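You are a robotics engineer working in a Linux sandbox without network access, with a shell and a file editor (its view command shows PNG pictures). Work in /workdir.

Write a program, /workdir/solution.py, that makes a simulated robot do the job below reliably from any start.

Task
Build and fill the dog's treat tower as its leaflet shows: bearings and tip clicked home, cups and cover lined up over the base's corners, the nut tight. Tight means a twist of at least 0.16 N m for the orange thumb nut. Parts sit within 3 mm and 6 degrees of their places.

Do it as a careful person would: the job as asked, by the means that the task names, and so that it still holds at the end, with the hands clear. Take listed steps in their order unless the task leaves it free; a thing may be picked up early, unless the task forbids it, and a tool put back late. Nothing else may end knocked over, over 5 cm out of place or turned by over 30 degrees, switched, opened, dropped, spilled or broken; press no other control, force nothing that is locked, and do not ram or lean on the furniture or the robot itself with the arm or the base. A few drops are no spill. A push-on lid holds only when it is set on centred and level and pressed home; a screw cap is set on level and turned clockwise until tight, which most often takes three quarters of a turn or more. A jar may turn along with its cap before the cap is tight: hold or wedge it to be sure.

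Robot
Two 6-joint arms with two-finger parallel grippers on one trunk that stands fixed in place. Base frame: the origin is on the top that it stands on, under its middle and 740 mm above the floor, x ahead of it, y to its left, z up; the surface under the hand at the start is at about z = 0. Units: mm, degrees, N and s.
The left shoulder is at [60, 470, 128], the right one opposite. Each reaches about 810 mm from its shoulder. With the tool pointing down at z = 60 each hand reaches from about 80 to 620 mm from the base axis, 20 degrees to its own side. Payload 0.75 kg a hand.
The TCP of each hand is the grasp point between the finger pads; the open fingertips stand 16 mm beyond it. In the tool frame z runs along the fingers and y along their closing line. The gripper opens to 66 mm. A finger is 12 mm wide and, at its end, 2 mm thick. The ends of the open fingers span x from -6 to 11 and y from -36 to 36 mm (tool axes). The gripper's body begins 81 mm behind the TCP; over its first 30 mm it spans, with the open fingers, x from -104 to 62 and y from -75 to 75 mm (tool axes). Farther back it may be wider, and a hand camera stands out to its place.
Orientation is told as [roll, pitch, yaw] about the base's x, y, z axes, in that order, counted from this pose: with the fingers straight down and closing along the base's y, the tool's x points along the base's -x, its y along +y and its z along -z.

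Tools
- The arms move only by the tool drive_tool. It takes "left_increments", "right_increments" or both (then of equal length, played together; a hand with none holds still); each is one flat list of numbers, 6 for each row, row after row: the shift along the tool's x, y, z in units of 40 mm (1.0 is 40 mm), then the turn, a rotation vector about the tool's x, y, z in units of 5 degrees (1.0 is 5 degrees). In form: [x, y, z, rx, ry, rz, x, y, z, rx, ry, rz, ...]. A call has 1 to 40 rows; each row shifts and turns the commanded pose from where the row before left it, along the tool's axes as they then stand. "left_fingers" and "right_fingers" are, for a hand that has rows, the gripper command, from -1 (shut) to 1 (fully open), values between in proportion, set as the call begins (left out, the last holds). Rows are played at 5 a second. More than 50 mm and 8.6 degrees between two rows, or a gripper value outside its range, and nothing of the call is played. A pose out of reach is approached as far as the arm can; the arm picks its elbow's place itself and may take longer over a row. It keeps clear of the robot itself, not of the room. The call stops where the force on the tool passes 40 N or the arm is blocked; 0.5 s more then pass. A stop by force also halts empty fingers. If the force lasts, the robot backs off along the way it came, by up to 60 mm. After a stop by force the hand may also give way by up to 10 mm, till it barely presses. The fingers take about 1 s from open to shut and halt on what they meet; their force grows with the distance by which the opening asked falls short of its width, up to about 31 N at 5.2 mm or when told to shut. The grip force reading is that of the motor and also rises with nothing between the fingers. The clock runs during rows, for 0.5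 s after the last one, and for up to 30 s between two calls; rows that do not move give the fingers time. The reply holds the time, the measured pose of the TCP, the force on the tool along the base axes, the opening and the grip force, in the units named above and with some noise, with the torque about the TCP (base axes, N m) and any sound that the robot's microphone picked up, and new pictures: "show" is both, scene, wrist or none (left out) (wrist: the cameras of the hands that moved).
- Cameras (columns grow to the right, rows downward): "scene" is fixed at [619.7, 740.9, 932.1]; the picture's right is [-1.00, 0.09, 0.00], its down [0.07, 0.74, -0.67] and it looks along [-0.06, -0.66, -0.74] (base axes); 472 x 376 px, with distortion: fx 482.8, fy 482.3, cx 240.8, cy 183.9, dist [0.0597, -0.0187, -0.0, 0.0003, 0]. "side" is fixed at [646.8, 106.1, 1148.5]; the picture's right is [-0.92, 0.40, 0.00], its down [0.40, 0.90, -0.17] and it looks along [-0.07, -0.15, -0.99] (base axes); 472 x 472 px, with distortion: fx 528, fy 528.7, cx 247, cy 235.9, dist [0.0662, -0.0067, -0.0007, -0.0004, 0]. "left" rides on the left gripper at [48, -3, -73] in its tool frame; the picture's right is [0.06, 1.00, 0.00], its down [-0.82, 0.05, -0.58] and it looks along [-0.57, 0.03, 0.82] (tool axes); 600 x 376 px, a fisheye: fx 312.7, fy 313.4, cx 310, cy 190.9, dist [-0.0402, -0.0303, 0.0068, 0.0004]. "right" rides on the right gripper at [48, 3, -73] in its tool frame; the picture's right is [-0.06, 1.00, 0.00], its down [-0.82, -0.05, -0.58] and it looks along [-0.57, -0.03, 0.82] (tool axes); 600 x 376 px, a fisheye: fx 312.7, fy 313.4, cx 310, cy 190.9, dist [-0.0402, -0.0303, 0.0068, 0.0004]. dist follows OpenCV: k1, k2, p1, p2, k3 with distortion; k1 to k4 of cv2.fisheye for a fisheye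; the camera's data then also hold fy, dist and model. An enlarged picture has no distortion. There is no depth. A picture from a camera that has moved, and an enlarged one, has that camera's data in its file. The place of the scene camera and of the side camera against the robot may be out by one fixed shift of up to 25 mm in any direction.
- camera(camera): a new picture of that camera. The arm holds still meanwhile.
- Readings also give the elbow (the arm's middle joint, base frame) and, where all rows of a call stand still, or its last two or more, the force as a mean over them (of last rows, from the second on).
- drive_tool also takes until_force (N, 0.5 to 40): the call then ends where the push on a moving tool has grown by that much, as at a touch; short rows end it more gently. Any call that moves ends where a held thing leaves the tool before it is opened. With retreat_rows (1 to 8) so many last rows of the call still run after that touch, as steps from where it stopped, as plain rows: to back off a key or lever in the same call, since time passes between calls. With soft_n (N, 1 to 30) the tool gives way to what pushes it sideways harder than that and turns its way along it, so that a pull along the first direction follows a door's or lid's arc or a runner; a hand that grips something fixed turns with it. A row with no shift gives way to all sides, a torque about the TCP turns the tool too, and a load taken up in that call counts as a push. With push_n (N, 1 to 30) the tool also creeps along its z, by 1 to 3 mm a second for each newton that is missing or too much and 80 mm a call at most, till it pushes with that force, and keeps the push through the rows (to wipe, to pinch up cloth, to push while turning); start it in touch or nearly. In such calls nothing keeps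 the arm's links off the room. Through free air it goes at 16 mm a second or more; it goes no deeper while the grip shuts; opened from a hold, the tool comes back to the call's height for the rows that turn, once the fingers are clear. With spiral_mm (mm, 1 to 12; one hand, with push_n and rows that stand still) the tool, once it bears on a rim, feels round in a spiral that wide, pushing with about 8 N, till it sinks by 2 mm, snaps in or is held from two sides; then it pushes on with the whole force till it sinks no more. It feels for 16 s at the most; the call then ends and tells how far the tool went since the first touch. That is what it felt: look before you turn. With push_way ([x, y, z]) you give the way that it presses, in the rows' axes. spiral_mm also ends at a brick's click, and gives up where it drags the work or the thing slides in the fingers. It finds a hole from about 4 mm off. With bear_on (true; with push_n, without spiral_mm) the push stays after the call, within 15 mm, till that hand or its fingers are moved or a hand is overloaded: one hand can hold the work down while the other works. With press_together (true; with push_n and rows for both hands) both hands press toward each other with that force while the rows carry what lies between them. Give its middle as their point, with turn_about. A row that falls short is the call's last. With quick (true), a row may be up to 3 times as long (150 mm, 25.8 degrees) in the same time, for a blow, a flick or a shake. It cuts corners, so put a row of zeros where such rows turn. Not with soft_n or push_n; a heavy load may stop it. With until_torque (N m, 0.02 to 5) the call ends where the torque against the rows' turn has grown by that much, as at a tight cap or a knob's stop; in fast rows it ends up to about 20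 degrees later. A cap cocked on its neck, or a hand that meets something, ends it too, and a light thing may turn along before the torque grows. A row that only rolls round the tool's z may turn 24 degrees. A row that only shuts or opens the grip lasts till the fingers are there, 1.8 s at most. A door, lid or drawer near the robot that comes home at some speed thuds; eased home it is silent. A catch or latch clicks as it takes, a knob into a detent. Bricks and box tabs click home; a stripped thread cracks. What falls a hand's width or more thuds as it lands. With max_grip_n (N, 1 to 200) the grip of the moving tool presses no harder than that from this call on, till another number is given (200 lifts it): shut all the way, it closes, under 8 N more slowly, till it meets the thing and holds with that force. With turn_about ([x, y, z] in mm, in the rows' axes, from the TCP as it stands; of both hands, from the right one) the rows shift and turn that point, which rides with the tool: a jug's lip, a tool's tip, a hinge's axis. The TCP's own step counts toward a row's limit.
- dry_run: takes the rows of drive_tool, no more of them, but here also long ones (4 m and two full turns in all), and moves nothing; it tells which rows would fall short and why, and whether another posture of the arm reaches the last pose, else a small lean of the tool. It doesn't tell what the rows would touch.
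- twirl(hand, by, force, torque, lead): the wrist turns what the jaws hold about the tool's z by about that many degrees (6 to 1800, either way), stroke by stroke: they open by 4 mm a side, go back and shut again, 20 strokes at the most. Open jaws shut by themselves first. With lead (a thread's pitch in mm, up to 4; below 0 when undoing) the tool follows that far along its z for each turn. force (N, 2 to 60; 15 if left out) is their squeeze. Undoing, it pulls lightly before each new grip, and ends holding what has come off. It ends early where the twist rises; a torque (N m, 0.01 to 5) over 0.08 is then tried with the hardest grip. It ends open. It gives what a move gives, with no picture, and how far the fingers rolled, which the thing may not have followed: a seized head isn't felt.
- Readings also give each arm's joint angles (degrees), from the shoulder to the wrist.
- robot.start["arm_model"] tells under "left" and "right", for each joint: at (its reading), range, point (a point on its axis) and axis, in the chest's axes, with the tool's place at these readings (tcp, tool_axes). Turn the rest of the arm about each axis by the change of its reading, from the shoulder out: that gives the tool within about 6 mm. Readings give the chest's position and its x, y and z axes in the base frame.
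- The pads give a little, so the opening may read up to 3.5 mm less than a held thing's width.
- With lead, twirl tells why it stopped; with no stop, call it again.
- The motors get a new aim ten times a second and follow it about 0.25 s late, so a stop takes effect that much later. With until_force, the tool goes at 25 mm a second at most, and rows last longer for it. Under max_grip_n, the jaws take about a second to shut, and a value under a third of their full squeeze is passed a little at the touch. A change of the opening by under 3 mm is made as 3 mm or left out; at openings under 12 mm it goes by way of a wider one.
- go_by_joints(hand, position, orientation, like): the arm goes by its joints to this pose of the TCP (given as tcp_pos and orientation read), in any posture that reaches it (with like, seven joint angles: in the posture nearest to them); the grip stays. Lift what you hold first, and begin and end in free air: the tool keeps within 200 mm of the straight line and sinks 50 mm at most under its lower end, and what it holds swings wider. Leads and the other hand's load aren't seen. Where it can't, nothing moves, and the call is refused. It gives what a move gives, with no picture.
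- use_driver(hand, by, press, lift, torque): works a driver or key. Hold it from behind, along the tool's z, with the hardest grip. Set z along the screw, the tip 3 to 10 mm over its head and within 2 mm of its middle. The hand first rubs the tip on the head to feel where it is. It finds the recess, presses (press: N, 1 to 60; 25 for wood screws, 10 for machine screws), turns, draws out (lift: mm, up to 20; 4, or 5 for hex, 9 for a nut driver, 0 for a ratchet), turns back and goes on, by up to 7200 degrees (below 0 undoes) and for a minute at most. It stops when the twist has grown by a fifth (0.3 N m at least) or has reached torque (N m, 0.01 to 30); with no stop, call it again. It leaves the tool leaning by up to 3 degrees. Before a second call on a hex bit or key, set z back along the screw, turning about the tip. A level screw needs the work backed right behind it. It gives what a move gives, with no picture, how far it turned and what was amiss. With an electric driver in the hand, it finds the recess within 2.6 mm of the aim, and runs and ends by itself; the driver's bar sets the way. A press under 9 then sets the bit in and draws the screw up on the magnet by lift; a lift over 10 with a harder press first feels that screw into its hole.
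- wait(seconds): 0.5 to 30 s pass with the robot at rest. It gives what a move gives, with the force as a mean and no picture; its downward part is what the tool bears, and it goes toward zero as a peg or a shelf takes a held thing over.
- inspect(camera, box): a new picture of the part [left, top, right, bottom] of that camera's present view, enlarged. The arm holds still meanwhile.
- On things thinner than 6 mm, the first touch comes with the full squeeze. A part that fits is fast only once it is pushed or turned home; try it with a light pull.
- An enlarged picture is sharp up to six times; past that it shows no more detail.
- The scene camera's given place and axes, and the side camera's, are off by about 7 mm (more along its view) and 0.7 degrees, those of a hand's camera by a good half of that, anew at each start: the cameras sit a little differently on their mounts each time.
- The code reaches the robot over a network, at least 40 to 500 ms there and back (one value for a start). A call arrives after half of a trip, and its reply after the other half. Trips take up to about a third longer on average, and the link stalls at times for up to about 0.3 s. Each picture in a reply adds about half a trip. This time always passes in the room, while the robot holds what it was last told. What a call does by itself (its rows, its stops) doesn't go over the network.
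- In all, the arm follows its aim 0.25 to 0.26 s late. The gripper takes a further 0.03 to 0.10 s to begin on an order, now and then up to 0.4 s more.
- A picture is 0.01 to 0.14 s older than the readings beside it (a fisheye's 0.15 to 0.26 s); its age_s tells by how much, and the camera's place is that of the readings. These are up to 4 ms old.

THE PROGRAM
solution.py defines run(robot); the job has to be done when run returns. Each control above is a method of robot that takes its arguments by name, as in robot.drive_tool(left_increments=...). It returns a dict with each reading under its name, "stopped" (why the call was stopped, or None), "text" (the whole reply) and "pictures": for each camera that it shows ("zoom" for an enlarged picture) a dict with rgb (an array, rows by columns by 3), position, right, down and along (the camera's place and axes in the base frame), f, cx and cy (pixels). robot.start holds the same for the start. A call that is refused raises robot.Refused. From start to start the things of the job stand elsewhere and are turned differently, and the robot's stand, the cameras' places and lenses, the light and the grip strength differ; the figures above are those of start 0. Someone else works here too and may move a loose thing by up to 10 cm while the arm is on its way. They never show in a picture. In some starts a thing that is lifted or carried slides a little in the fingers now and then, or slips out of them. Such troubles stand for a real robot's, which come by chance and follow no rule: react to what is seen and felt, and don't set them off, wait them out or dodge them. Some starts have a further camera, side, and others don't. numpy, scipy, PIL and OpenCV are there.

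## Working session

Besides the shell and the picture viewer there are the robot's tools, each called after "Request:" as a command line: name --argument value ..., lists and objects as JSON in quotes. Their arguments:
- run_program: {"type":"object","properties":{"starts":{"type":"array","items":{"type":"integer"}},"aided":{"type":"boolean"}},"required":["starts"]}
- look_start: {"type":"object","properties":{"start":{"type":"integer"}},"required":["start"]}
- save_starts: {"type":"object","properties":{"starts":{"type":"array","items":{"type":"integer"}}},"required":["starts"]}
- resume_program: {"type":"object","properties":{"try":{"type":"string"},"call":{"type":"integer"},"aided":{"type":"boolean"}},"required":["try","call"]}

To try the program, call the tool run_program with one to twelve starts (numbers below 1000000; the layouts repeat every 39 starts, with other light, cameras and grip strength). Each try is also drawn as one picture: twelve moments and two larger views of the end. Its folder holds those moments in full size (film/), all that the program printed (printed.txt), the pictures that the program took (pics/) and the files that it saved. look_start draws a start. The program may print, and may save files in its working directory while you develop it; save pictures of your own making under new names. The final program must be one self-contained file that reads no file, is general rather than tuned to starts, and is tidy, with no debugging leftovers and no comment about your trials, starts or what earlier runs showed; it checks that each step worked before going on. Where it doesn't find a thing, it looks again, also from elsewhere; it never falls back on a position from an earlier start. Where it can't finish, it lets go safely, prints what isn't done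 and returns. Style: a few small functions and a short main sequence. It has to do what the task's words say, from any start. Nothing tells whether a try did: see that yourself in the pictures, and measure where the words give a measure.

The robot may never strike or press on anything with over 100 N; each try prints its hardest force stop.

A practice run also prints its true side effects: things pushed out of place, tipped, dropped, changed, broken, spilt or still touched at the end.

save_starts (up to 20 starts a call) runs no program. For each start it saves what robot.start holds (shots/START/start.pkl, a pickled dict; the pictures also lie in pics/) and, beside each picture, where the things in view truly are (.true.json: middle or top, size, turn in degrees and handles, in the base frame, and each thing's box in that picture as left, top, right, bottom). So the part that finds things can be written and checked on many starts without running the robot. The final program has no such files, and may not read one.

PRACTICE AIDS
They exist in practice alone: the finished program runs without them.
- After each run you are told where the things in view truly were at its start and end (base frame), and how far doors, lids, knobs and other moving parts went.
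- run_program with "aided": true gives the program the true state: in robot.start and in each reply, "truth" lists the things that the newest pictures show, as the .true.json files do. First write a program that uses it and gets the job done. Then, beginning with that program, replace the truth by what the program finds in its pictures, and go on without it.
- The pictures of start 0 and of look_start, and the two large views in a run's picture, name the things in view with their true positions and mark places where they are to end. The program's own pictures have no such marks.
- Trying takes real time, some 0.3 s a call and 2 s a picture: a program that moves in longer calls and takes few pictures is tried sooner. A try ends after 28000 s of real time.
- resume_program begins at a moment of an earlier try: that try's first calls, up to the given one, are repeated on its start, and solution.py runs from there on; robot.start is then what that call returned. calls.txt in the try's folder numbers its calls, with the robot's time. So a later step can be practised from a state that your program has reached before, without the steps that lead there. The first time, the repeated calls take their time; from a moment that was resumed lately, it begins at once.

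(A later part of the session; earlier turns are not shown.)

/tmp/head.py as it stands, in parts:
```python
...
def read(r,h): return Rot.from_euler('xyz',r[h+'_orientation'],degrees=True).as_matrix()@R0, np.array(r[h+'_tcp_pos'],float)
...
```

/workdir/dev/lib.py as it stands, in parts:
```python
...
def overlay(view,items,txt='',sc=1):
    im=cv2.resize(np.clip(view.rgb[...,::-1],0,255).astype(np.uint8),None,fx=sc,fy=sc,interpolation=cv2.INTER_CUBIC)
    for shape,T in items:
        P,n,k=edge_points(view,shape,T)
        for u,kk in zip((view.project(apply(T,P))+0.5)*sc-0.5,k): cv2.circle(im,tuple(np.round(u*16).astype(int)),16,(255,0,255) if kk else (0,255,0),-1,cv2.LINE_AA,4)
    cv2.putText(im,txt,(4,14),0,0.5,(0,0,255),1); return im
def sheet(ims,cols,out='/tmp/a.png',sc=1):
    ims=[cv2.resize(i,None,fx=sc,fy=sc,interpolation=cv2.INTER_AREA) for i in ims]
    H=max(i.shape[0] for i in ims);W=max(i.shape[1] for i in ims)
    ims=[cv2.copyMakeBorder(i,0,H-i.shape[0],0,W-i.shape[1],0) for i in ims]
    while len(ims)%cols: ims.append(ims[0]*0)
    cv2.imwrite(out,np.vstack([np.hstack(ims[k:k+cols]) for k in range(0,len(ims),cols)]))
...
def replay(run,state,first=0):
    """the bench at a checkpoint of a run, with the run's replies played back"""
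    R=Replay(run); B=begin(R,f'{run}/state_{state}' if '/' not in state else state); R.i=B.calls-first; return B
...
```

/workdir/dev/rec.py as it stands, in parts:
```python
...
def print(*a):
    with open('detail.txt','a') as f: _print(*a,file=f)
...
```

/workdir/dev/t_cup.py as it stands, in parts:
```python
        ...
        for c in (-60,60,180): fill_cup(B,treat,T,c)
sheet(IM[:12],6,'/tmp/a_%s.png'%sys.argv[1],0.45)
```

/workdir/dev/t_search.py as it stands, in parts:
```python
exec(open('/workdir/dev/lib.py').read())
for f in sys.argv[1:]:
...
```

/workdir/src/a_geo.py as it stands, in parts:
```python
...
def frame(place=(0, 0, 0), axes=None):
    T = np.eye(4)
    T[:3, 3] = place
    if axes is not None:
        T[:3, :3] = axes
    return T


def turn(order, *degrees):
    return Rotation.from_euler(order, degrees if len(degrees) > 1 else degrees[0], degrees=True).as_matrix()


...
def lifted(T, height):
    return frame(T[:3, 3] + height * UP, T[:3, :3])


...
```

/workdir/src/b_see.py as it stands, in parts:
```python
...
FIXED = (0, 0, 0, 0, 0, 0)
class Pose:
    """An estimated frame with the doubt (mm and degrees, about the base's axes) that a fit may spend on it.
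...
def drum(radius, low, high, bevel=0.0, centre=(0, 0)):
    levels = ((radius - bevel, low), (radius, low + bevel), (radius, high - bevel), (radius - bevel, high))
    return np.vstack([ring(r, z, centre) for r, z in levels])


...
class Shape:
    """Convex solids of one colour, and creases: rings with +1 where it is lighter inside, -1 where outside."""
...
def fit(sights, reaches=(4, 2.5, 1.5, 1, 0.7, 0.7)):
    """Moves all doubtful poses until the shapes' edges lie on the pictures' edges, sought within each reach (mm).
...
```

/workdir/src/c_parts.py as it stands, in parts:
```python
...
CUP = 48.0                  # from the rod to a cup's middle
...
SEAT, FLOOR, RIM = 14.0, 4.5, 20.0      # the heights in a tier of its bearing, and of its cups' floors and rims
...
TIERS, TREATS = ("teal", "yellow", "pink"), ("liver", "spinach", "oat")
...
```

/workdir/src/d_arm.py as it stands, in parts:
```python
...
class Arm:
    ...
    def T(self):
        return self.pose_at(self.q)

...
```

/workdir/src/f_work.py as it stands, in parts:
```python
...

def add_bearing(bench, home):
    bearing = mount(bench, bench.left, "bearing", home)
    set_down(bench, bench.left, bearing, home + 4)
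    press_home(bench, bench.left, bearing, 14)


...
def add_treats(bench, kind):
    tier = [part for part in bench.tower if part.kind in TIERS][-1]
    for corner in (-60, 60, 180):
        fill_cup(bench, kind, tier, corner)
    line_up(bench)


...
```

Request:
run_program --starts '[1030,2011,2013,2017,2020,2019,2003,2032]'

```text
start 1030: the program ran to its end; ended at 1406 s after 921 calls; force stops 0; side effects: none; picture: runs/044_start1030/film.png
truly, at the start (base frame, mm): cup tier middle [601.0, -170.0, 19.0], turned 90.0 degrees; liver treat middle [625.0, 195.0, 17.0], turned 90.0 degrees; liver treat middle [570.0, 255.0, 17.0], turned 140.0 degrees; liver treat middle [515.0, 315.0, 17.0], turned -170.0 degrees; cup tier middle [455.0, -315.0, 19.0], turned 90.0 degrees; spinach treat middle [570.0, 195.0, 17.0], turned 115.0 degrees; spinach treat middle [515.0, 255.0, 17.0], turned 165.0 degrees; spinach treat middle [625.0, 315.0, 17.0], turned -145.0 degrees; cup tier middle [601.0, -315.0, 19.0], turned 90.0 degrees; oat treat middle [515.0, 195.0, 17.0], turned 140.0 degrees; oat treat middle [625.0, 255.0, 17.0], turned -170.0 degrees; oat treat middle [570.0, 315.0, 17.0], turned -120.0 degrees; treat tower cover middle [455.0, -170.0, 17.0], turned 90.0 degrees; skate bearing middle [430.0, 180.0, 19.0], turned 90.0 degrees; skate bearing middle [430.0, 240.0, 19.0], turned 90.0 degrees; skate bearing middle [430.0, 300.0, 19.0], turned 90.0 degrees
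truly, at the end (base frame, mm): cup tier middle [494.0, -10.0, 31.0], turned 90.0 degrees; liver treat middle [529.0, -50.0, 32.0], turned 55.0 degrees; liver treat middle [530.0, 32.0, 32.0], turned 136.0 degrees; liver treat middle [457.0, -10.0, 32.0], turned -166.0 degrees; cup tier middle [494.0, -10.0, 52.0], turned 89.0 degrees; spinach treat middle [529.0, -52.0, 53.0], turned 95.0 degrees; spinach treat middle [531.0, 31.0, 53.0], turned 177.0 degrees; spinach treat middle [458.0, -9.0, 53.0], turned -173.0 degrees; cup tier middle [494.0, -10.0, 73.0], turned 90.0 degrees; oat treat middle [531.0, -51.0, 74.0], turned 134.0 degrees; oat treat middle [530.0, 32.0, 74.0], turned 172.0 degrees; oat treat middle [459.0, -10.0, 74.0], turned -130.0 degrees; treat tower cover middle [494.0, -10.0, 92.0], turned 92.0 degrees; skate bearing middle [506.0, -10.0, 39.0], turned 118.0 degrees; skate bearing middle [506.0, -10.0, 60.0], turned 109.0 degrees; skate bearing middle [506.0, -10.0, 81.0], turned 98.0 degrees
SUMMARY from 04:19:31, 3046 s {'go_by_joints': 57, 'drive_tool': 1910, 'camera': 30, 'inspect': 358} cpu 117: NO SCENE | 18 parts, worst 0.57

start 2011: the program ran to its end; ended at 1644 s after 1016 calls; force stops 0; side effects: none; picture: runs/044_start2011/film.png
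truly, at the start (base frame, mm): cup tier middle [551.0, -220.0, 19.0], turned 90.0 degrees; liver treat middle [575.0, 145.0, 17.0], turned 90.0 degrees; liver treat middle [520.0, 205.0, 17.0], turned 140.0 degrees; liver treat middle [465.0, 265.0, 17.0], turned -170.0 degrees; cup tier middle [405.0, -365.0, 19.0], turned 90.0 degrees; spinach treat middle [520.0, 145.0, 17.0], turned 115.0 degrees; spinach treat middle [465.0, 205.0, 17.0], turned 165.0 degrees; spinach treat middle [575.0, 265.0, 17.0], turned -145.0 degrees; cup tier middle [551.0, -365.0, 19.0], turned 90.0 degrees; oat treat middle [465.0, 145.0, 17.0], turned 140.0 degrees; oat treat middle [575.0, 205.0, 17.0], turned -170.0 degrees; oat treat middle [520.0, 265.0, 17.0], turned -120.0 degrees; treat tower cover middle [405.0, -220.0, 17.0], turned 90.0 degrees; skate bearing middle [380.0, 130.0, 19.0], turned 90.0 degrees; skate bearing middle [380.0, 190.0, 19.0], turned 90.0 degrees; skate bearing middle [380.0, 250.0, 19.0], turned 90.0 degrees
truly, at the end (base frame, mm): cup tier middle [443.0, -58.0, 31.0], turned 89.0 degrees; liver treat middle [475.0, -97.0, 32.0], turned 72.0 degrees; liver treat middle [479.0, -17.0, 32.0], turned 145.0 degrees; liver treat middle [406.0, -58.0, 32.0], turned -166.0 degrees; cup tier middle [443.0, -58.0, 52.0], turned 90.0 degrees; spinach treat middle [477.0, -97.0, 53.0], turned 111.0 degrees; spinach treat middle [476.0, -15.0, 53.0], turned -173.0 degrees; spinach treat middle [405.0, -57.0, 53.0], turned -158.0 degrees; cup tier middle [443.0, -58.0, 73.0], turned 90.0 degrees; oat treat middle [475.0, -94.0, 74.0], turned 151.0 degrees; oat treat middle [477.0, -15.0, 74.0], turned -180.0 degrees; oat treat middle [405.0, -55.0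, 74.0], turned -118.0 degrees; treat tower cover middle [443.0, -59.0, 92.0], turned 91.0 degrees; skate bearing middle [455.0, -58.0, 39.0], turned 121.0 degrees; skate bearing middle [455.0, -58.0, 60.0], turned 124.0 degrees; skate bearing middle [455.0, -58.0, 81.0], turned 115.0 degrees
SUMMARY from 04:19:54, 3487 s {'go_by_joints': 69, 'drive_tool': 2382, 'camera': 29, 'inspect': 387} cpu 119: NO SCENE | 18 parts, worst 0.48 | BIND  | BIND

start 2013: the program ran to its end; ended at 1415 s after 932 calls; force stops 0; side effects: none; picture: runs/044_start2013/film.png
truly, at the start (base frame, mm): cup tier middle [601.0, -170.0, 19.0], turned 90.0 degrees; liver treat middle [625.0, 195.0, 17.0], turned 90.0 degrees; liver treat middle [570.0, 255.0, 17.0], turned 140.0 degrees; liver treat middle [515.0, 315.0, 17.0], turned -170.0 degrees; cup tier middle [455.0, -315.0, 19.0], turned 90.0 degrees; spinach treat middle [570.0, 195.0, 17.0], turned 115.0 degrees; spinach treat middle [515.0, 255.0, 17.0], turned 165.0 degrees; spinach treat middle [625.0, 315.0, 17.0], turned -145.0 degrees; cup tier middle [601.0, -315.0, 19.0], turned 90.0 degrees; oat treat middle [515.0, 195.0, 17.0], turned 140.0 degrees; oat treat middle [625.0, 255.0, 17.0], turned -170.0 degrees; oat treat middle [570.0, 315.0, 17.0], turned -120.0 degrees; treat tower cover middle [455.0, -170.0, 17.0], turned 90.0 degrees; skate bearing middle [430.0, 180.0, 19.0], turned 90.0 degrees; skate bearing middle [430.0, 240.0, 19.0], turned 90.0 degrees; skate bearing middle [430.0, 300.0, 19.0], turned 90.0 degrees
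truly, at the end (base frame, mm): cup tier middle [493.0, -9.0, 31.0], turned 89.0 degrees; liver treat middle [527.0, -52.0, 32.0], turned 52.0 degrees; liver treat middle [529.0, 31.0, 32.0], turned 135.0 degrees; liver treat middle [456.0, -8.0, 32.0], turned -167.0 degrees; cup tier middle [493.0, -9.0, 52.0], turned 89.0 degrees; spinach treat middle [527.0, -51.0, 53.0], turned 94.0 degrees; spinach treat middle [528.0, 31.0, 53.0], turned 177.0 degrees; spinach treat middle [456.0, -8.0, 53.0], turned -172.0 degrees; cup tier middle [493.0, -9.0, 73.0], turned 90.0 degrees; oat treat middle [528.0, -52.0, 74.0], turned 135.0 degrees; oat treat middle [527.0, 31.0, 74.0], turned 172.0 degrees; oat treat middle [455.0, -9.0, 74.0], turned -130.0 degrees; treat tower cover middle [493.0, -9.0, 92.0], turned 90.0 degrees; skate bearing middle [505.0, -9.0, 39.0], turned 116.0 degrees; skate bearing middle [505.0, -9.0, 60.0], turned 111.0 degrees; skate bearing middle [505.0, -9.0, 81.0], turned 98.0 degrees
SUMMARY from 04:19:54, 3052 s {'go_by_joints': 60, 'drive_tool': 2592, 'camera': 25, 'inspect': 303} cpu 107: NO SCENE | 18 parts, worst 0.44

start 2017: the simulator could not run this start; take another

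start 2020: the program ran to its end; ended at 1567 s after 934 calls; force stops 0; side effects: none; picture: runs/044_start2020/film.png
truly, at the start (base frame, mm): cup tier middle [601.0, -170.0, 19.0], turned 90.0 degrees; liver treat middle [625.0, 195.0, 17.0], turned 90.0 degrees; liver treat middle [570.0, 255.0, 17.0], turned 140.0 degrees; liver treat middle [515.0, 315.0, 17.0], turned -170.0 degrees; cup tier middle [455.0, -315.0, 19.0], turned 90.0 degrees; spinach treat middle [570.0, 195.0, 17.0], turned 115.0 degrees; spinach treat middle [515.0, 255.0, 17.0], turned 165.0 degrees; spinach treat middle [625.0, 315.0, 17.0], turned -145.0 degrees; cup tier middle [601.0, -315.0, 19.0], turned 90.0 degrees; oat treat middle [515.0, 195.0, 17.0], turned 140.0 degrees; oat treat middle [625.0, 255.0, 17.0], turned -170.0 degrees; oat treat middle [570.0, 315.0, 17.0], turned -120.0 degrees; treat tower cover middle [455.0, -170.0, 17.0], turned 90.0 degrees; skate bearing middle [430.0, 180.0, 19.0], turned 90.0 degrees; skate bearing middle [430.0, 240.0, 19.0], turned 90.0 degrees; skate bearing middle [430.0, 300.0, 19.0], turned 90.0 degrees
truly, at the end (base frame, mm): cup tier middle [493.0, -10.0, 31.0], turned 89.0 degrees; liver treat middle [530.0, -50.0, 32.0], turned 68.0 degrees; liver treat middle [529.0, 30.0, 32.0], turned 145.0 degrees; liver treat middle [458.0, -10.0, 32.0], turned -163.0 degrees; cup tier middle [494.0, -10.0, 52.0], turned 91.0 degrees; spinach treat middle [530.0, -52.0, 53.0], turned 105.0 degrees; spinach treat middle [527.0, 29.0, 53.0], turned -180.0 degrees; spinach treat middle [458.0, -10.0, 53.0], turned -164.0 degrees; cup tier middle [494.0, -10.0, 73.0], turned 89.0 degrees; oat treat middle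 [528.0, -54.0, 74.0], turned 140.0 degrees; oat treat middle [528.0, 29.0, 74.0], turned 178.0 degrees; oat treat middle [458.0, -9.0, 74.0], turned -126.0 degrees; treat tower cover middle [494.0, -10.0, 92.0], turned 91.0 degrees; skate bearing middle [505.0, -10.0, 39.0], turned 126.0 degrees; skate bearing middle [506.0, -10.0, 60.0], turned 118.0 degrees; skate bearing middle [506.0, -10.0, 81.0], turned 103.0 degrees
SUMMARY from 04:19:54, 3331 s {'go_by_joints': 66, 'drive_tool': 2093, 'camera': 32, 'inspect': 445} cpu 120: NO SCENE | 18 parts, worst 0.49 | BIND  | BIND

start 2019: the simulator could not run this start; take another

start 2003: the simulator could not run this start; take another

start 2032: the program ran to its end; ended at 1374 s after 929 calls; force stops 0; side effects: none; picture: runs/044_start2032/film.png
truly, at the start (base frame, mm): cup tier middle [601.0, -170.0, 19.0], turned 90.0 degrees; liver treat middle [625.0, 195.0, 17.0], turned 90.0 degrees; liver treat middle [570.0, 255.0, 17.0], turned 140.0 degrees; liver treat middle [515.0, 315.0, 17.0], turned -170.0 degrees; cup tier middle [455.0, -315.0, 19.0], turned 90.0 degrees; spinach treat middle [570.0, 195.0, 17.0], turned 115.0 degrees; spinach treat middle [515.0, 255.0, 17.0], turned 165.0 degrees; spinach treat middle [625.0, 315.0, 17.0], turned -145.0 degrees; cup tier middle [601.0, -315.0, 19.0], turned 90.0 degrees; oat treat middle [515.0, 195.0, 17.0], turned 140.0 degrees; oat treat middle [625.0, 255.0, 17.0], turned -170.0 degrees; oat treat middle [570.0, 315.0, 17.0], turned -120.0 degrees; treat tower cover middle [455.0, -170.0, 17.0], turned 90.0 degrees; skate bearing middle [430.0, 180.0, 19.0], turned 90.0 degrees; skate bearing middle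 [430.0, 240.0, 19.0], turned 90.0 degrees; skate bearing middle [430.0, 300.0, 19.0], turned 90.0 degrees
truly, at the end (base frame, mm): cup tier middle [493.0, -9.0, 31.0], turned 89.0 degrees; liver treat middle [527.0, -53.0, 32.0], turned 56.0 degrees; liver treat middle [529.0, 32.0, 32.0], turned 138.0 degrees; liver treat middle [457.0, -9.0, 32.0], turned -161.0 degrees; cup tier middle [493.0, -9.0, 52.0], turned 90.0 degrees; spinach treat middle [529.0, -51.0, 53.0], turned 100.0 degrees; spinach treat middle [528.0, 32.0, 53.0], turned 180.0 degrees; spinach treat middle [457.0, -7.0, 53.0], turned -172.0 degrees; cup tier middle [493.0, -9.0, 73.0], turned 89.0 degrees; oat treat middle [528.0, -52.0, 74.0], turned 134.0 degrees; oat treat middle [530.0, 32.0, 74.0], turned 174.0 degrees; oat treat middle [457.0, -9.0, 74.0], turned -128.0 degrees; treat tower cover middle [493.0, -9.0, 92.0], turned 91.0 degrees; skate bearing middle [505.0, -9.0, 39.0], turned 122.0 degrees; skate bearing middle [505.0, -9.0, 60.0], turned 112.0 degrees; skate bearing middle [505.0, -9.0, 81.0], turned 99.0 degrees
SUMMARY from 04:19:55, 3007 s {'go_by_joints': 61, 'drive_tool': 1911, 'camera': 22, 'inspect': 374} cpu 118: scene 5 | 18 parts, worst 0.37 | BIND
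```

```bash
cd /workdir; ls -d runs/044*; grep -E "visit|^d.* (align|cup) (liver|spinach|oat)|settle|release|yaws" runs/044_start2011/detail.txt | sed "s/  */ /g; s/np.float64//g; s/ w 2.*F/ F/" | cut -c1-150
```

```text
runs/044_start1030
runs/044_start2003
runs/044_start2011
runs/044_start2013
runs/044_start2017
runs/044_start2019
runs/044_start2020
runs/044_start2032
visit {'kind': 'base', 'arm': 'left', 'score': 0.97}
visit {'kind': 'base', 'arm': 'left', 'score': 0.98}
visit {'kind': 'base', 'arm': 'left', 'score': 0.9}
visit {'kind': 'base', 'arm': 'left', 'score': 0.94}
visit {'kind': 'base', 'arm': 'right', 'score': 0.97}
visit {'kind': 'base', 'arm': 'right', 'score': 0.97}
visit {'kind': 'base', 'arm': 'right', 'score': 0.97}
visit {'kind': 'base', 'arm': 'right', 'score': 0.98}
visit {'kind': 'cover', 'arm': 'right', 'score': 0.98}
visit {'kind': 'pink', 'arm': 'right', 'score': 0.76}
visit {'kind': 'teal', 'arm': 'right', 'score': 0.85}
visit {'kind': 'yellow', 'arm': 'right', 'score': 0.79}
yaws {'yaws': array([-0.27]), 'h': (11.5)}
d011 align liver [0.35 0.37] [0.17 0.35 0.6 1.6 1.3 0. ] at [ 24.75 -39.86 34.72] cams [ 0. -0.3 -0.6] [-1. 0.4 -0.7]
settle off [-0.28 1.37 -1.88] F [-5. 5.8 4.2] 
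settle off [-1.05 -0.81 -1.33] F [-1.1 1.6 4.5] 
settle off [ 0.03 0.59 -0.01] F [ 1. -0.5 1.8] 
release drop 5.1 tilt [-5. 7.]
d012 cup liver [0. 1.] lies [-2.3 1.5] tier turned -0.5
d014 align liver [0.85 0.27] [-0.56 2.01 0.66 1.91 1.35 0. ] at [19.77 44.49 36.76] cams [ 0.5 0.4 -1.1] [-0.7 1.4 -1. ]
settle off [ 0.51 0.12 -1.54] F [ 0.6 -0.2 2.4] 
settle off [-0.7 0.72 -1.64] F [-0.3 -0.2 0.8] 
settle off [ 0.17 0.7 -0.12] F [-0.4 -0.5 1.6] 
release drop 4.9 tilt [ 2. -2.]
d015 cup liver [0. 0.35] lies [-0.4 -0. ] tier turned -0.1
d017 align liver [0.81 0.46] [-1.29 1.27 0.84 1.69 2.27 -0. ] at [-48.79 -0.76 35.9 ] cams [-0.5 -0.4 -1.2] [-1.4 1.3 -0.8]
settle off [-1.56 0.02 -0.36] F [ 0.6 -1.3 1.7] 
settle off [-1.3 -0.05 -1.14] F [ 0.3 -0.1 2.5] 
settle off [-0.45 0.04 -0.66] F [-1.2 0.1 2. ] 
release drop 3.9 tilt [ 3. -2.]
d018 cup liver [0. 1.] lies [-0.2 -0.6] tier turned 0.8
yaws {'yaws': array([-0.24]), 'h': (11.5)}
yaws {'yaws': array([-0.43, 0.12]), 'h': (32.9)}
d032 align spinach [0.22 0.51] [ 0.41 -0.13 0.07 -1.73 5.09 -0. ] at [ 26.11 -39.63 55.85] cams [ 0.2 0.7 -0. ] [ 0.1 0.6 -0.9]
settle off [-1. 1.32 -3.63] F [ 0.7 -1.6 2.7] 
settle off [-0.74 1.42 -2.89] F [ 1.5 -1. 0.2] 
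settle off [-0.1 0.14 -1.46] F [-0.1 0.3 1.3] 
release drop 1.7 tilt [6. 1.]
d033 cup spinach [0. 1.] lies [0.6 0.8] tier turned -1.3
d035 align spinach [0.81 0.31] [-0.32 0.3 0.64 1.07 3.15 0. ] at [20.75 43.65 59.13] cams [ 1.2 -1.5 -1.2] [-0.3 0.6 -1.5]
settle off [-0.96 0.23 -1.45] F [ 0.9 -1. 2.1] 
settle off [ 0.68 0.82 -0.74] F [0.3 0.1 1.4] 
settle off [-0.3 -0.7 -0.26] F [ 0.2 -0.4 2.1] 
release drop 4.1 tilt [ 4. -1.]
d036 cup spinach [0. 0.38] lies [-0.6 -0.7] tier turned -0.1
d038 align spinach [0.72 0.44] [-0.72 0.65 -0.37 0.91 3.55 0. ] at [-48.44 -2.45 54.82] cams [-0.4 0.5 -1.2] [-0.6 0.9 -1.4]
settle off [-1.12 -0.11 -1.99] F [ 0.1 -0.9 2.1] 
settle off [-1.24 1.15 -0.71] F [ 0.8 -0.7 2.3] 
settle off [ 0.02 -0.02 -1.53] F [-0.3 0.6 1. ] 
release drop 1.9 tilt [ 4. -1.]
d039 cup spinach [0. 1.] lies [-0.1 -0. ] tier turned 0.2
yaws {'yaws': array([-0.5 , -1.64]), 'h': (32.8)}
yaws {'yaws': array([-0.36, -1.82, -0.63]), 'h': (54.0)}
d051 align oat [0.16 0.44] [ 0.95 0.46 -0.73 -3.11 5.26 -0. ] at [ 26.59 -37.82 76.41] cams [ 0.4 0.3 -1.2] [-0.4 0.8 -1.4]
settle off [-0.89 -0.12 -2.3 ] F [ 1.9 -1. 1.5] 
settle off [-0.66 -0.25 -1.9 ] F [-0.2 1. 1. ] 
settle off [-0.51 0.22 -0.56] F [ 0.2 -1.1 1.1] 
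release drop 3.3 tilt [6. 3.]
d052 cup oat [0.83 1. ] lies [-1. 1.7] tier turned -1.6
d054 align oat [0.47 0.33] [-0.05 -0.17 0.52 1.6 4.76 0. ] at [20.44 43.71 76.14] cams [ 0.5 -0.7 -1.3] [-0.5 0.5 -0.9]
settle off [-1. -0.05 -1.18] F [0.7 0.3 1.3] 
settle off [ 0.51 -0.25 -0.75] F [0.8 0. 2. ] 
release drop 5.4 tilt [ 5. -1.]
d055 cup oat [0.38 0.77] lies [ 0.5 -0.1] tier turned 0.0
d057 align oat [0.53 0.41] [ 0.44 -0.55 -1.38 0.49 4.36 0. ] at [-46.04 -1.19 75.57] cams [-0.3 0.8 -1.2] [-0.1 1.1 -1.1]
settle off [-0.06 0.05 -0.43] F [-0.2 -0.4 1.2] 
release drop 3.0 tilt [ 5. -0.]
d058 cup oat [0.58 1. ] lies [-0.5 0.8] tier turned 0.3
yaws {'yaws': array([-0.27, -1.62, -0.92]), 'h': (53.9)}
yaws {'yaws': array([-0.24, -1.4 , -0.34, 0.63]), 'h': (75.2)}
yaws {'yaws': array([-1.15, -2.17, -1.13, -0.09]), 'h': (75.1)}
yaws {'yaws': array([-1.08, 0.36, 0.99, 2.08]), 'h': (74.8)}
yaws {'yaws': array([-1.09, 0.32, 0.19, 2.34]), 'h': (75.4)}
yaws {'yaws': array([-1.08, 0.26, 0.17, 1.26]), 'h': (75.0)}
```

```bash
cd /workdir && for s in 2003 2017 2019; do ls runs/044_start$s | wc -l; tail -n1 runs/044_start$s/detail.txt 2>/dev/null| cut -c1-100; ls -l --time-style=full-iso runs/044_start$s | sort -k7 | tail -1 | cut -c30-; done; cat > dev/t_lie.py <<'E'
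exec(open('/workdir/dev/lib.py').read())
def DEV(tag,**k):
    if tag=='align': LAST[:]=[k]
LAST=[]; IM=[]
for run in sys.argv[1:]:
  for tier,treat in zip(TIERS,TREATS):
    B=replay(run,tier+'_bearing'); add_treats(B,treat); T=[p for p in B.tower if p.kind in TIERS][-1]
    views=[s[0] for s in LAST[0]['sights'][:2]]
    top=Shape(treat,[drum(10.9,10,13,0.8)],hidden=lambda p:p[:,2]<11.5)
    cups=[lifted(T.T@frame(axes=turn('z',c))@frame((CUP,0,0)),FLOOR) for c in (-60,60,180)]
    Q=[Pose(c,(4,4,0.3,0,0,0)) for c in cups]
    for v in views: v.pose.doubt=FIXED
    sc=fit([(v,top,q) for v in views for q in Q],(6,5,4,3,2,1.5,1,0.7))
    print(run,treat,[(q.T-c)[:2,3].round(1).tolist() for q,c in zip(Q,cups)],np.round(sc,1))
    if run==sys.argv[1]: IM+=[overlay(v,[(top,q.T) for q in Q]) for v in views]
sheet(IM[::2]+IM[1::2],3,'/tmp/a_%s.png'%sys.argv[1],0.7)
E
(python3 dev/t_lie.py 044_start2011 044_start1030 > /tmp/o1 2>&1 &  python3 dev/t_lie.py 044_start2020 044_start2013 > /tmp/o2 2>&1; wait; cat /tmp/o1 /tmp/o2)
```

```text
92
twist h 89.3 -48 0.12 w 27.1
3574 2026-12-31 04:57:30.847598850 +0000 detail.txt
93
the nut holds a twist of 0.27 N m
4283 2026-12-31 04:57:27.055598690 +0000 detail.txt
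91
d075 sight tip 0.99 [-0.04  0.77  5.42  0.    0.    0.  ]
0480 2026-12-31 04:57:25.791598637 +0000 pics
044_start2011 liver [[-2.1, 1.7], [-0.1, 0.2], [-0.2, -0.6]] [0.8 0.9 0.9 0.9 0.6 1. ]
044_start2011 spinach [[0.7, -0.0], [-1.3, -0.1], [-0.0, -0.2]] [1.  1.  1.  0.9 0.6 1. ]
044_start2011 oat [[-1.2, 1.9], [-0.6, 0.2], [-0.5, 0.3]] [0.9 1.  1.  1.  0.7 1. ]
044_start1030 liver [[-0.9, 0.8], [0.2, -0.1], [-0.6, -0.7]] [0.6 0.9 0.9 0.9 0.6 0.9]
044_start1030 spinach [[-0.8, -0.3], [-0.1, -0.7], [-0.5, 0.1]] [0.6 0.9 1.  0.9 0.5 0.9]
044_start1030 oat [[0.1, -0.0], [-0.3, -0.7], [-0.2, -0.4]] [0.8 0.9 1.  1.  0.7 0.9]
044_start2020 liver [[0.9, 1.9], [-0.1, 0.0], [-0.1, -0.4]] [1.  0.9 0.9 1.  0.6 1. ]
044_start2020 spinach [[0.1, -0.3], [-0.8, -0.9], [-0.3, 0.5]] [0.8 1.  1.  0.9 0.7 1. ]
044_start2020 oat [[-0.5, -0.1], [-0.9, -0.0], [-1.0, 0.4]] [0.9 1.  1.  0.9 0.7 1. ]
044_start2013 liver [[0.2, -0.8], [-0.5, -0.2], [-0.4, 0.0]] [0.7 0.9 1.  1.  0.6 1. ]
044_start2013 spinach [[-0.3, 0.9], [-1.0, -0.6], [-0.9, 0.2]] [0.6 1.  1.  1.  0.6 0.9]
044_start2013 oat [[0.7, 0.2], [-1.4, 0.0], [-0.7, 0.2]] [0.6 0.9 0.9 0.8 0.6 0.9]
```

View /tmp/a_044_start2011.png

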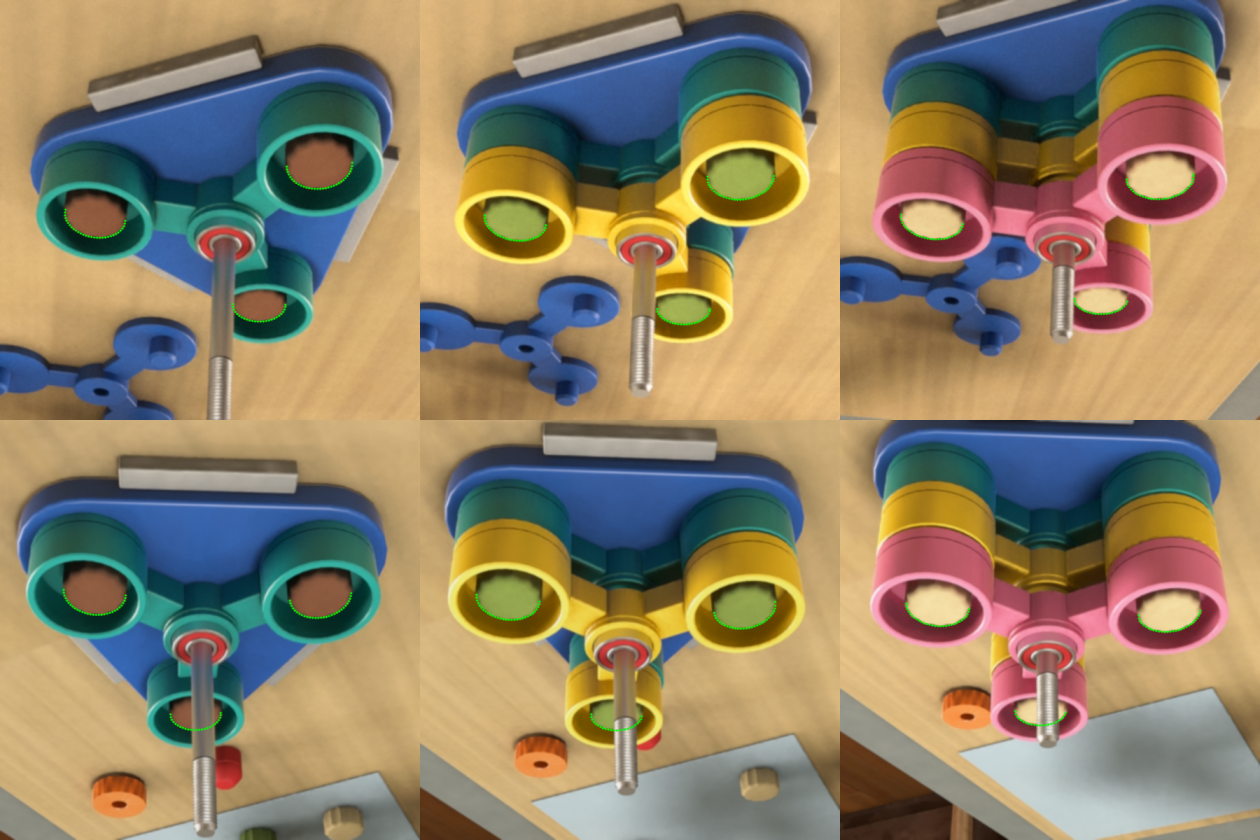

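```bash
cd /workdir && for s in 2011 2020 1030; do echo == $s; sed -n '/^# oat_treats/,$p' runs/044_start$s/detail.txt | grep -v "^twist" | sed "s/  */ /g; s/np.float64//g; s/\[ /[/g" | sed -E 's/(align [a-z]+) \[[^]]*\] \[[^]]*\]/\1/' | cut -c1-120 | awk '/^#|nut|tip|push|peck|yaws/' | cut -c1-95; done | head -90
```

```text
== 2011
# oat_treats call 563
peck off [0.4 0.63 1.01] w 12.6 F [-0.2 0.6 3. ] 
peck off [0.1 0.87 1.73] w 12.3 F [0.7 0.6 3.4] 
yaws {'yaws': array([-0.24, -1.4 , -0.34, 0.63]), 'h': (75.2)}
# cover call 615
d066 sight nut 0.72 [-0.69 -0.03 2.46 0. 0. 0. ]
d067 align nut at [1.05 -1.19 122.29] cams [-0.5 -0.8 -0.9] [-0.2 0.7 -0.9]
peck off [0.06 -0.35 -1.8 ] w 28.8 F [-0.4 0.6 0.6] 
d068 align nut at [0.1 -0.46 102.39] cams [-0.1 -0.1 -1.3] [-0.5 0.9 -0.8]
d069 align nut at [-0.08 -0.24 93.52] cams [0.5 -0. -0.8] [-0.2 0.9 -1. ]
d070 align nut at [0.08 0.17 92.45] cams [-0.1 1.3 -1. ] [0.2 0.7 -0.7]
d071 align nut at [-0.04 -0.19 91.71] cams [-0.7 0.8 -1.5] [-0.3 0.4 -0.9]
d072 align nut at [0.08 0.03 90.68] cams [-0.8 0.7 -1.3] [-0.2 0.2 -0.6]
d073 align nut at [0.05 -0.15 89.8 ] cams [-0.7 0.7 -1.7] [-0.5 0.1 -0.9]
d074 align nut at [0.08 0.05 88.75] cams [-0.3 0.6 -1.1] [-0.3 0.2 -0.7]
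d075 align nut at [0.01 -0.09 87.85] cams [-0.5 0.6 -1.3] [-0.1 0.2 -0.7]
d076 align nut at [0.03 -0.05 86.98] cams [-0.5 0.5 -1.4] [-0.1 0.1 -0.5]
d077 align nut at [-0.57 -1.54 88.23] cams [-0.4 0.2 -1.9] [-0.2 -0.3 -0.8]
the nut holds a twist of 0.28 N m
# nut call 922
d078 sight tip 1.00 [-2.08 0.71 4.88 0. 0. 0. ]
d079 align tip at [0.19 0.01 118.52] cams [1. -0.2 -1.1] [1.5 -0. -1.3]
peck off [0.21 -0.5 2. ] w 16.8 F [-1.6 1.6 8.2] 
d080 align tip at [0.23 -0.64 107.07] cams [-0.1 0.1 -1. ] [1.1 0.3 -1.2]
push10 off [-0.72 0.31 5.28] w 16.8 F [1.8 -3. 7.7] 
push15 off [-0.72 0.4 0.88] w 16.8 F [5.5 -6.8 10.2] heard: snap
d081 align tip at [-0.01 -0.07 102.02] cams [0.7 -0.5 -0.8] [0.7 0.5 -1. ]
the tip has clicked home at 102.0 mm
yaws {'yaws': array([-1.15, -2.17, -1.13, -0.09]), 'h': (75.1)}
yaws {'yaws': array([-1.08, 0.36, 0.99, 2.08]), 'h': (74.8)}
yaws {'yaws': array([-1.09, 0.32, 0.19, 2.34]), 'h': (75.4)}
yaws {'yaws': array([-1.08, 0.26, 0.17, 1.26]), 'h': (75.0)}
# tip call 1012
== 2020
# oat_treats call 569
peck off [-0.48 -0.19 -0.07] w 12.5 F [5. 6.2 0.6] 
yaws {'yaws': array([-0.13, 1.4 , -0.1 , 1.83]), 'h': (75.2)}
# cover call 612
d066 sight nut 0.72 [-4.8 1.79 1.21 0. 0. 0. ]
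d067 align nut at [-0.21 -0.3 119.61] cams [-0.1 -0.3 0.1] [-0.1 0. -0.3]
peck off [0.49 0.19 -0.33] w 28.6 F [1. -0.8 2. ] 
d068 align nut at [0.33 -0.03 103.54] cams [-0.1 -0.1 -0.6] [0.3 -0.1 -0.1]
d069 align nut at [-0.07 0.17 93.52] cams [0.4 0.3 0.9] [-0.5 0.8 0. ]
d070 align nut at [0.09 0.27 92.55] cams [0. 0.4 -0.2] [-0.5 0.6 -0.9]
d071 align nut at [0.08 0.01 91.84] cams [0.2 0.8 -0.2] [-0.9 0.7 -0.5]
d072 align nut at [0.17 0.18 90.88] cams [0.1 1.3 -0.2] [-0.8 1.3 -0.5]
d073 align nut at [0.16 0.1 89.84] cams [-0. 1.3 -0.4] [-0.5 1.5 -0.9]
d074 align nut at [0.17 0.27 88.79] cams [0.2 1.3 -0.4] [-0.5 1.5 -0.9]
d075 align nut at [0.21 0.14 88.05] cams [0.3 1.3 -0.5] [-0.8 1.2 -0.3]
d076 align nut at [0.19 0.31 87.04] cams [0.1 1.3 -0.1] [-0.5 1.6 -0.5]
d077 align nut at [0.2 0.23 86.19] cams [0.1 1.2 -0.3] [-1. 1.4 -0.2]
the nut holds a twist of 0.26 N m
# nut call 886
d078 sight tip 0.99 [-1.45 0.12 5.38 0. 0. 0. ]
d079 align tip at [0.28 0.49 121.73] cams [-0.2 1.2 0.1] [-0.6 0.8 0. ]
peck off [0.37 0.13 4.27] w 17.0 F [-2.4 3.9 7.6] 
d080 align tip at [-0.13 -0.46 108.56] cams [-0.6 -0.5 -0.5] [-0.8 1.5 -0.7]
push10 off [-0.06 -0.61 5.1 ] w 17.0 F [2.1 -2.2 7.6] 
push15 off [-0.14 -0.63 4.39] w 17.0 F [3.4 -4.1 14. ] 
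push20 off [-0.17 -0.58 3.41] w 17.0 F [7.1 -7.3 15.9] 
push25 off [-0.47 -0.07 -0.39] w 17.0 F [4.3 -5.7 22.7] heard: snap
d081 align tip at [-0.15 0.21 101.98] cams [-0.5 0. -1.7] [-1.1 1.3 -0.9]
the tip has clicked home at 102.0 mm
yaws {'yaws': array([-0.49, 0.76, -0.57, 1.45]), 'h': (75.2)}
# tip call 930
== 1030
# oat_treats call 563
peck off [-0.1 -0.62 0.4 ] w 12.7 F [5. 6.6 0. ] 
yaws {'yaws': array([0.03, -0.77, -0.62, 1.68]), 'h': (75.5)}
# cover call 605
d065 sight nut 0.73 [1.49 -3.37 0.62 0. 0. 0. ]
d066 align nut at [-1.95 1.92 126.74] cams [-0.1 0.4 -0.4] [0.3 0.3 0.2]
peck off [0.58 -0. 0.05] w 28.1 F [1.2 -1. 1.8] 
d067 align nut at [0.09 -0.2 103.87] cams [-0.6 0.1 -1. ] [0.9 0.4 0.2]
d068 align nut at [-0.24 0.01 93.49] cams [0.3 -0.1 -0.3] [0.7 1.3 -0.3]
d069 align nut at [-0.12 0.09 92.7 ] cams [-0.2 -0.5 -0.9] [-0.3 0.9 -0.1]
d070 align nut at [-0.08 -0.05 91.85] cams [-0.4 0.1 -0.8] [-0.3 1.2 -0. ]
d071 align nut at [-0.04 0.02 90.94] cams [-0.4 -0.1 -1.3] [-0.4 1.2 0.1]
d072 align nut at [-0.06 0.07 89.95] cams [-0.2 0.2 -1.3] [-0.3 1.4 -0.1]
d073 align nut at [-0.04 -0.06 89.01] cams [-0.5 0.3 -1.4] [-0.5 1.7 0. ]
d074 align nut at [-0.09 -0.05 87.98] cams [-0.6 -0.4 -1. ] [-0.6 0.9 -0.2]
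d075 align nut at [-0.01 0.05 87.14] cams [-0.7 -0.4 -1.1] [-0.7 1. -0. ]
d076 align nut at [-0.08 0.04 86.09] cams [-0.5 -0.5 -0.9] [-0.8 1. -0.3]
the nut holds a twist of 0.27 N m
# nut call 874
d077 sight tip 1.00 [-0.46 1.67 5.07 0. 0. 0. ]
d078 align tip at [0.24 1.23 119.08] cams [-0.8 -0.4 -0.9] [-0.3 0.7 -0.5]
peck off [-0.13 -0.13 3. ] w 17.0 F [-1. 1.7 8.2] 
d079 align tip at [0.1 -0.25 107.77] cams [0.3 -0. -1.2] [-0.2 0.5 -0.6]
```

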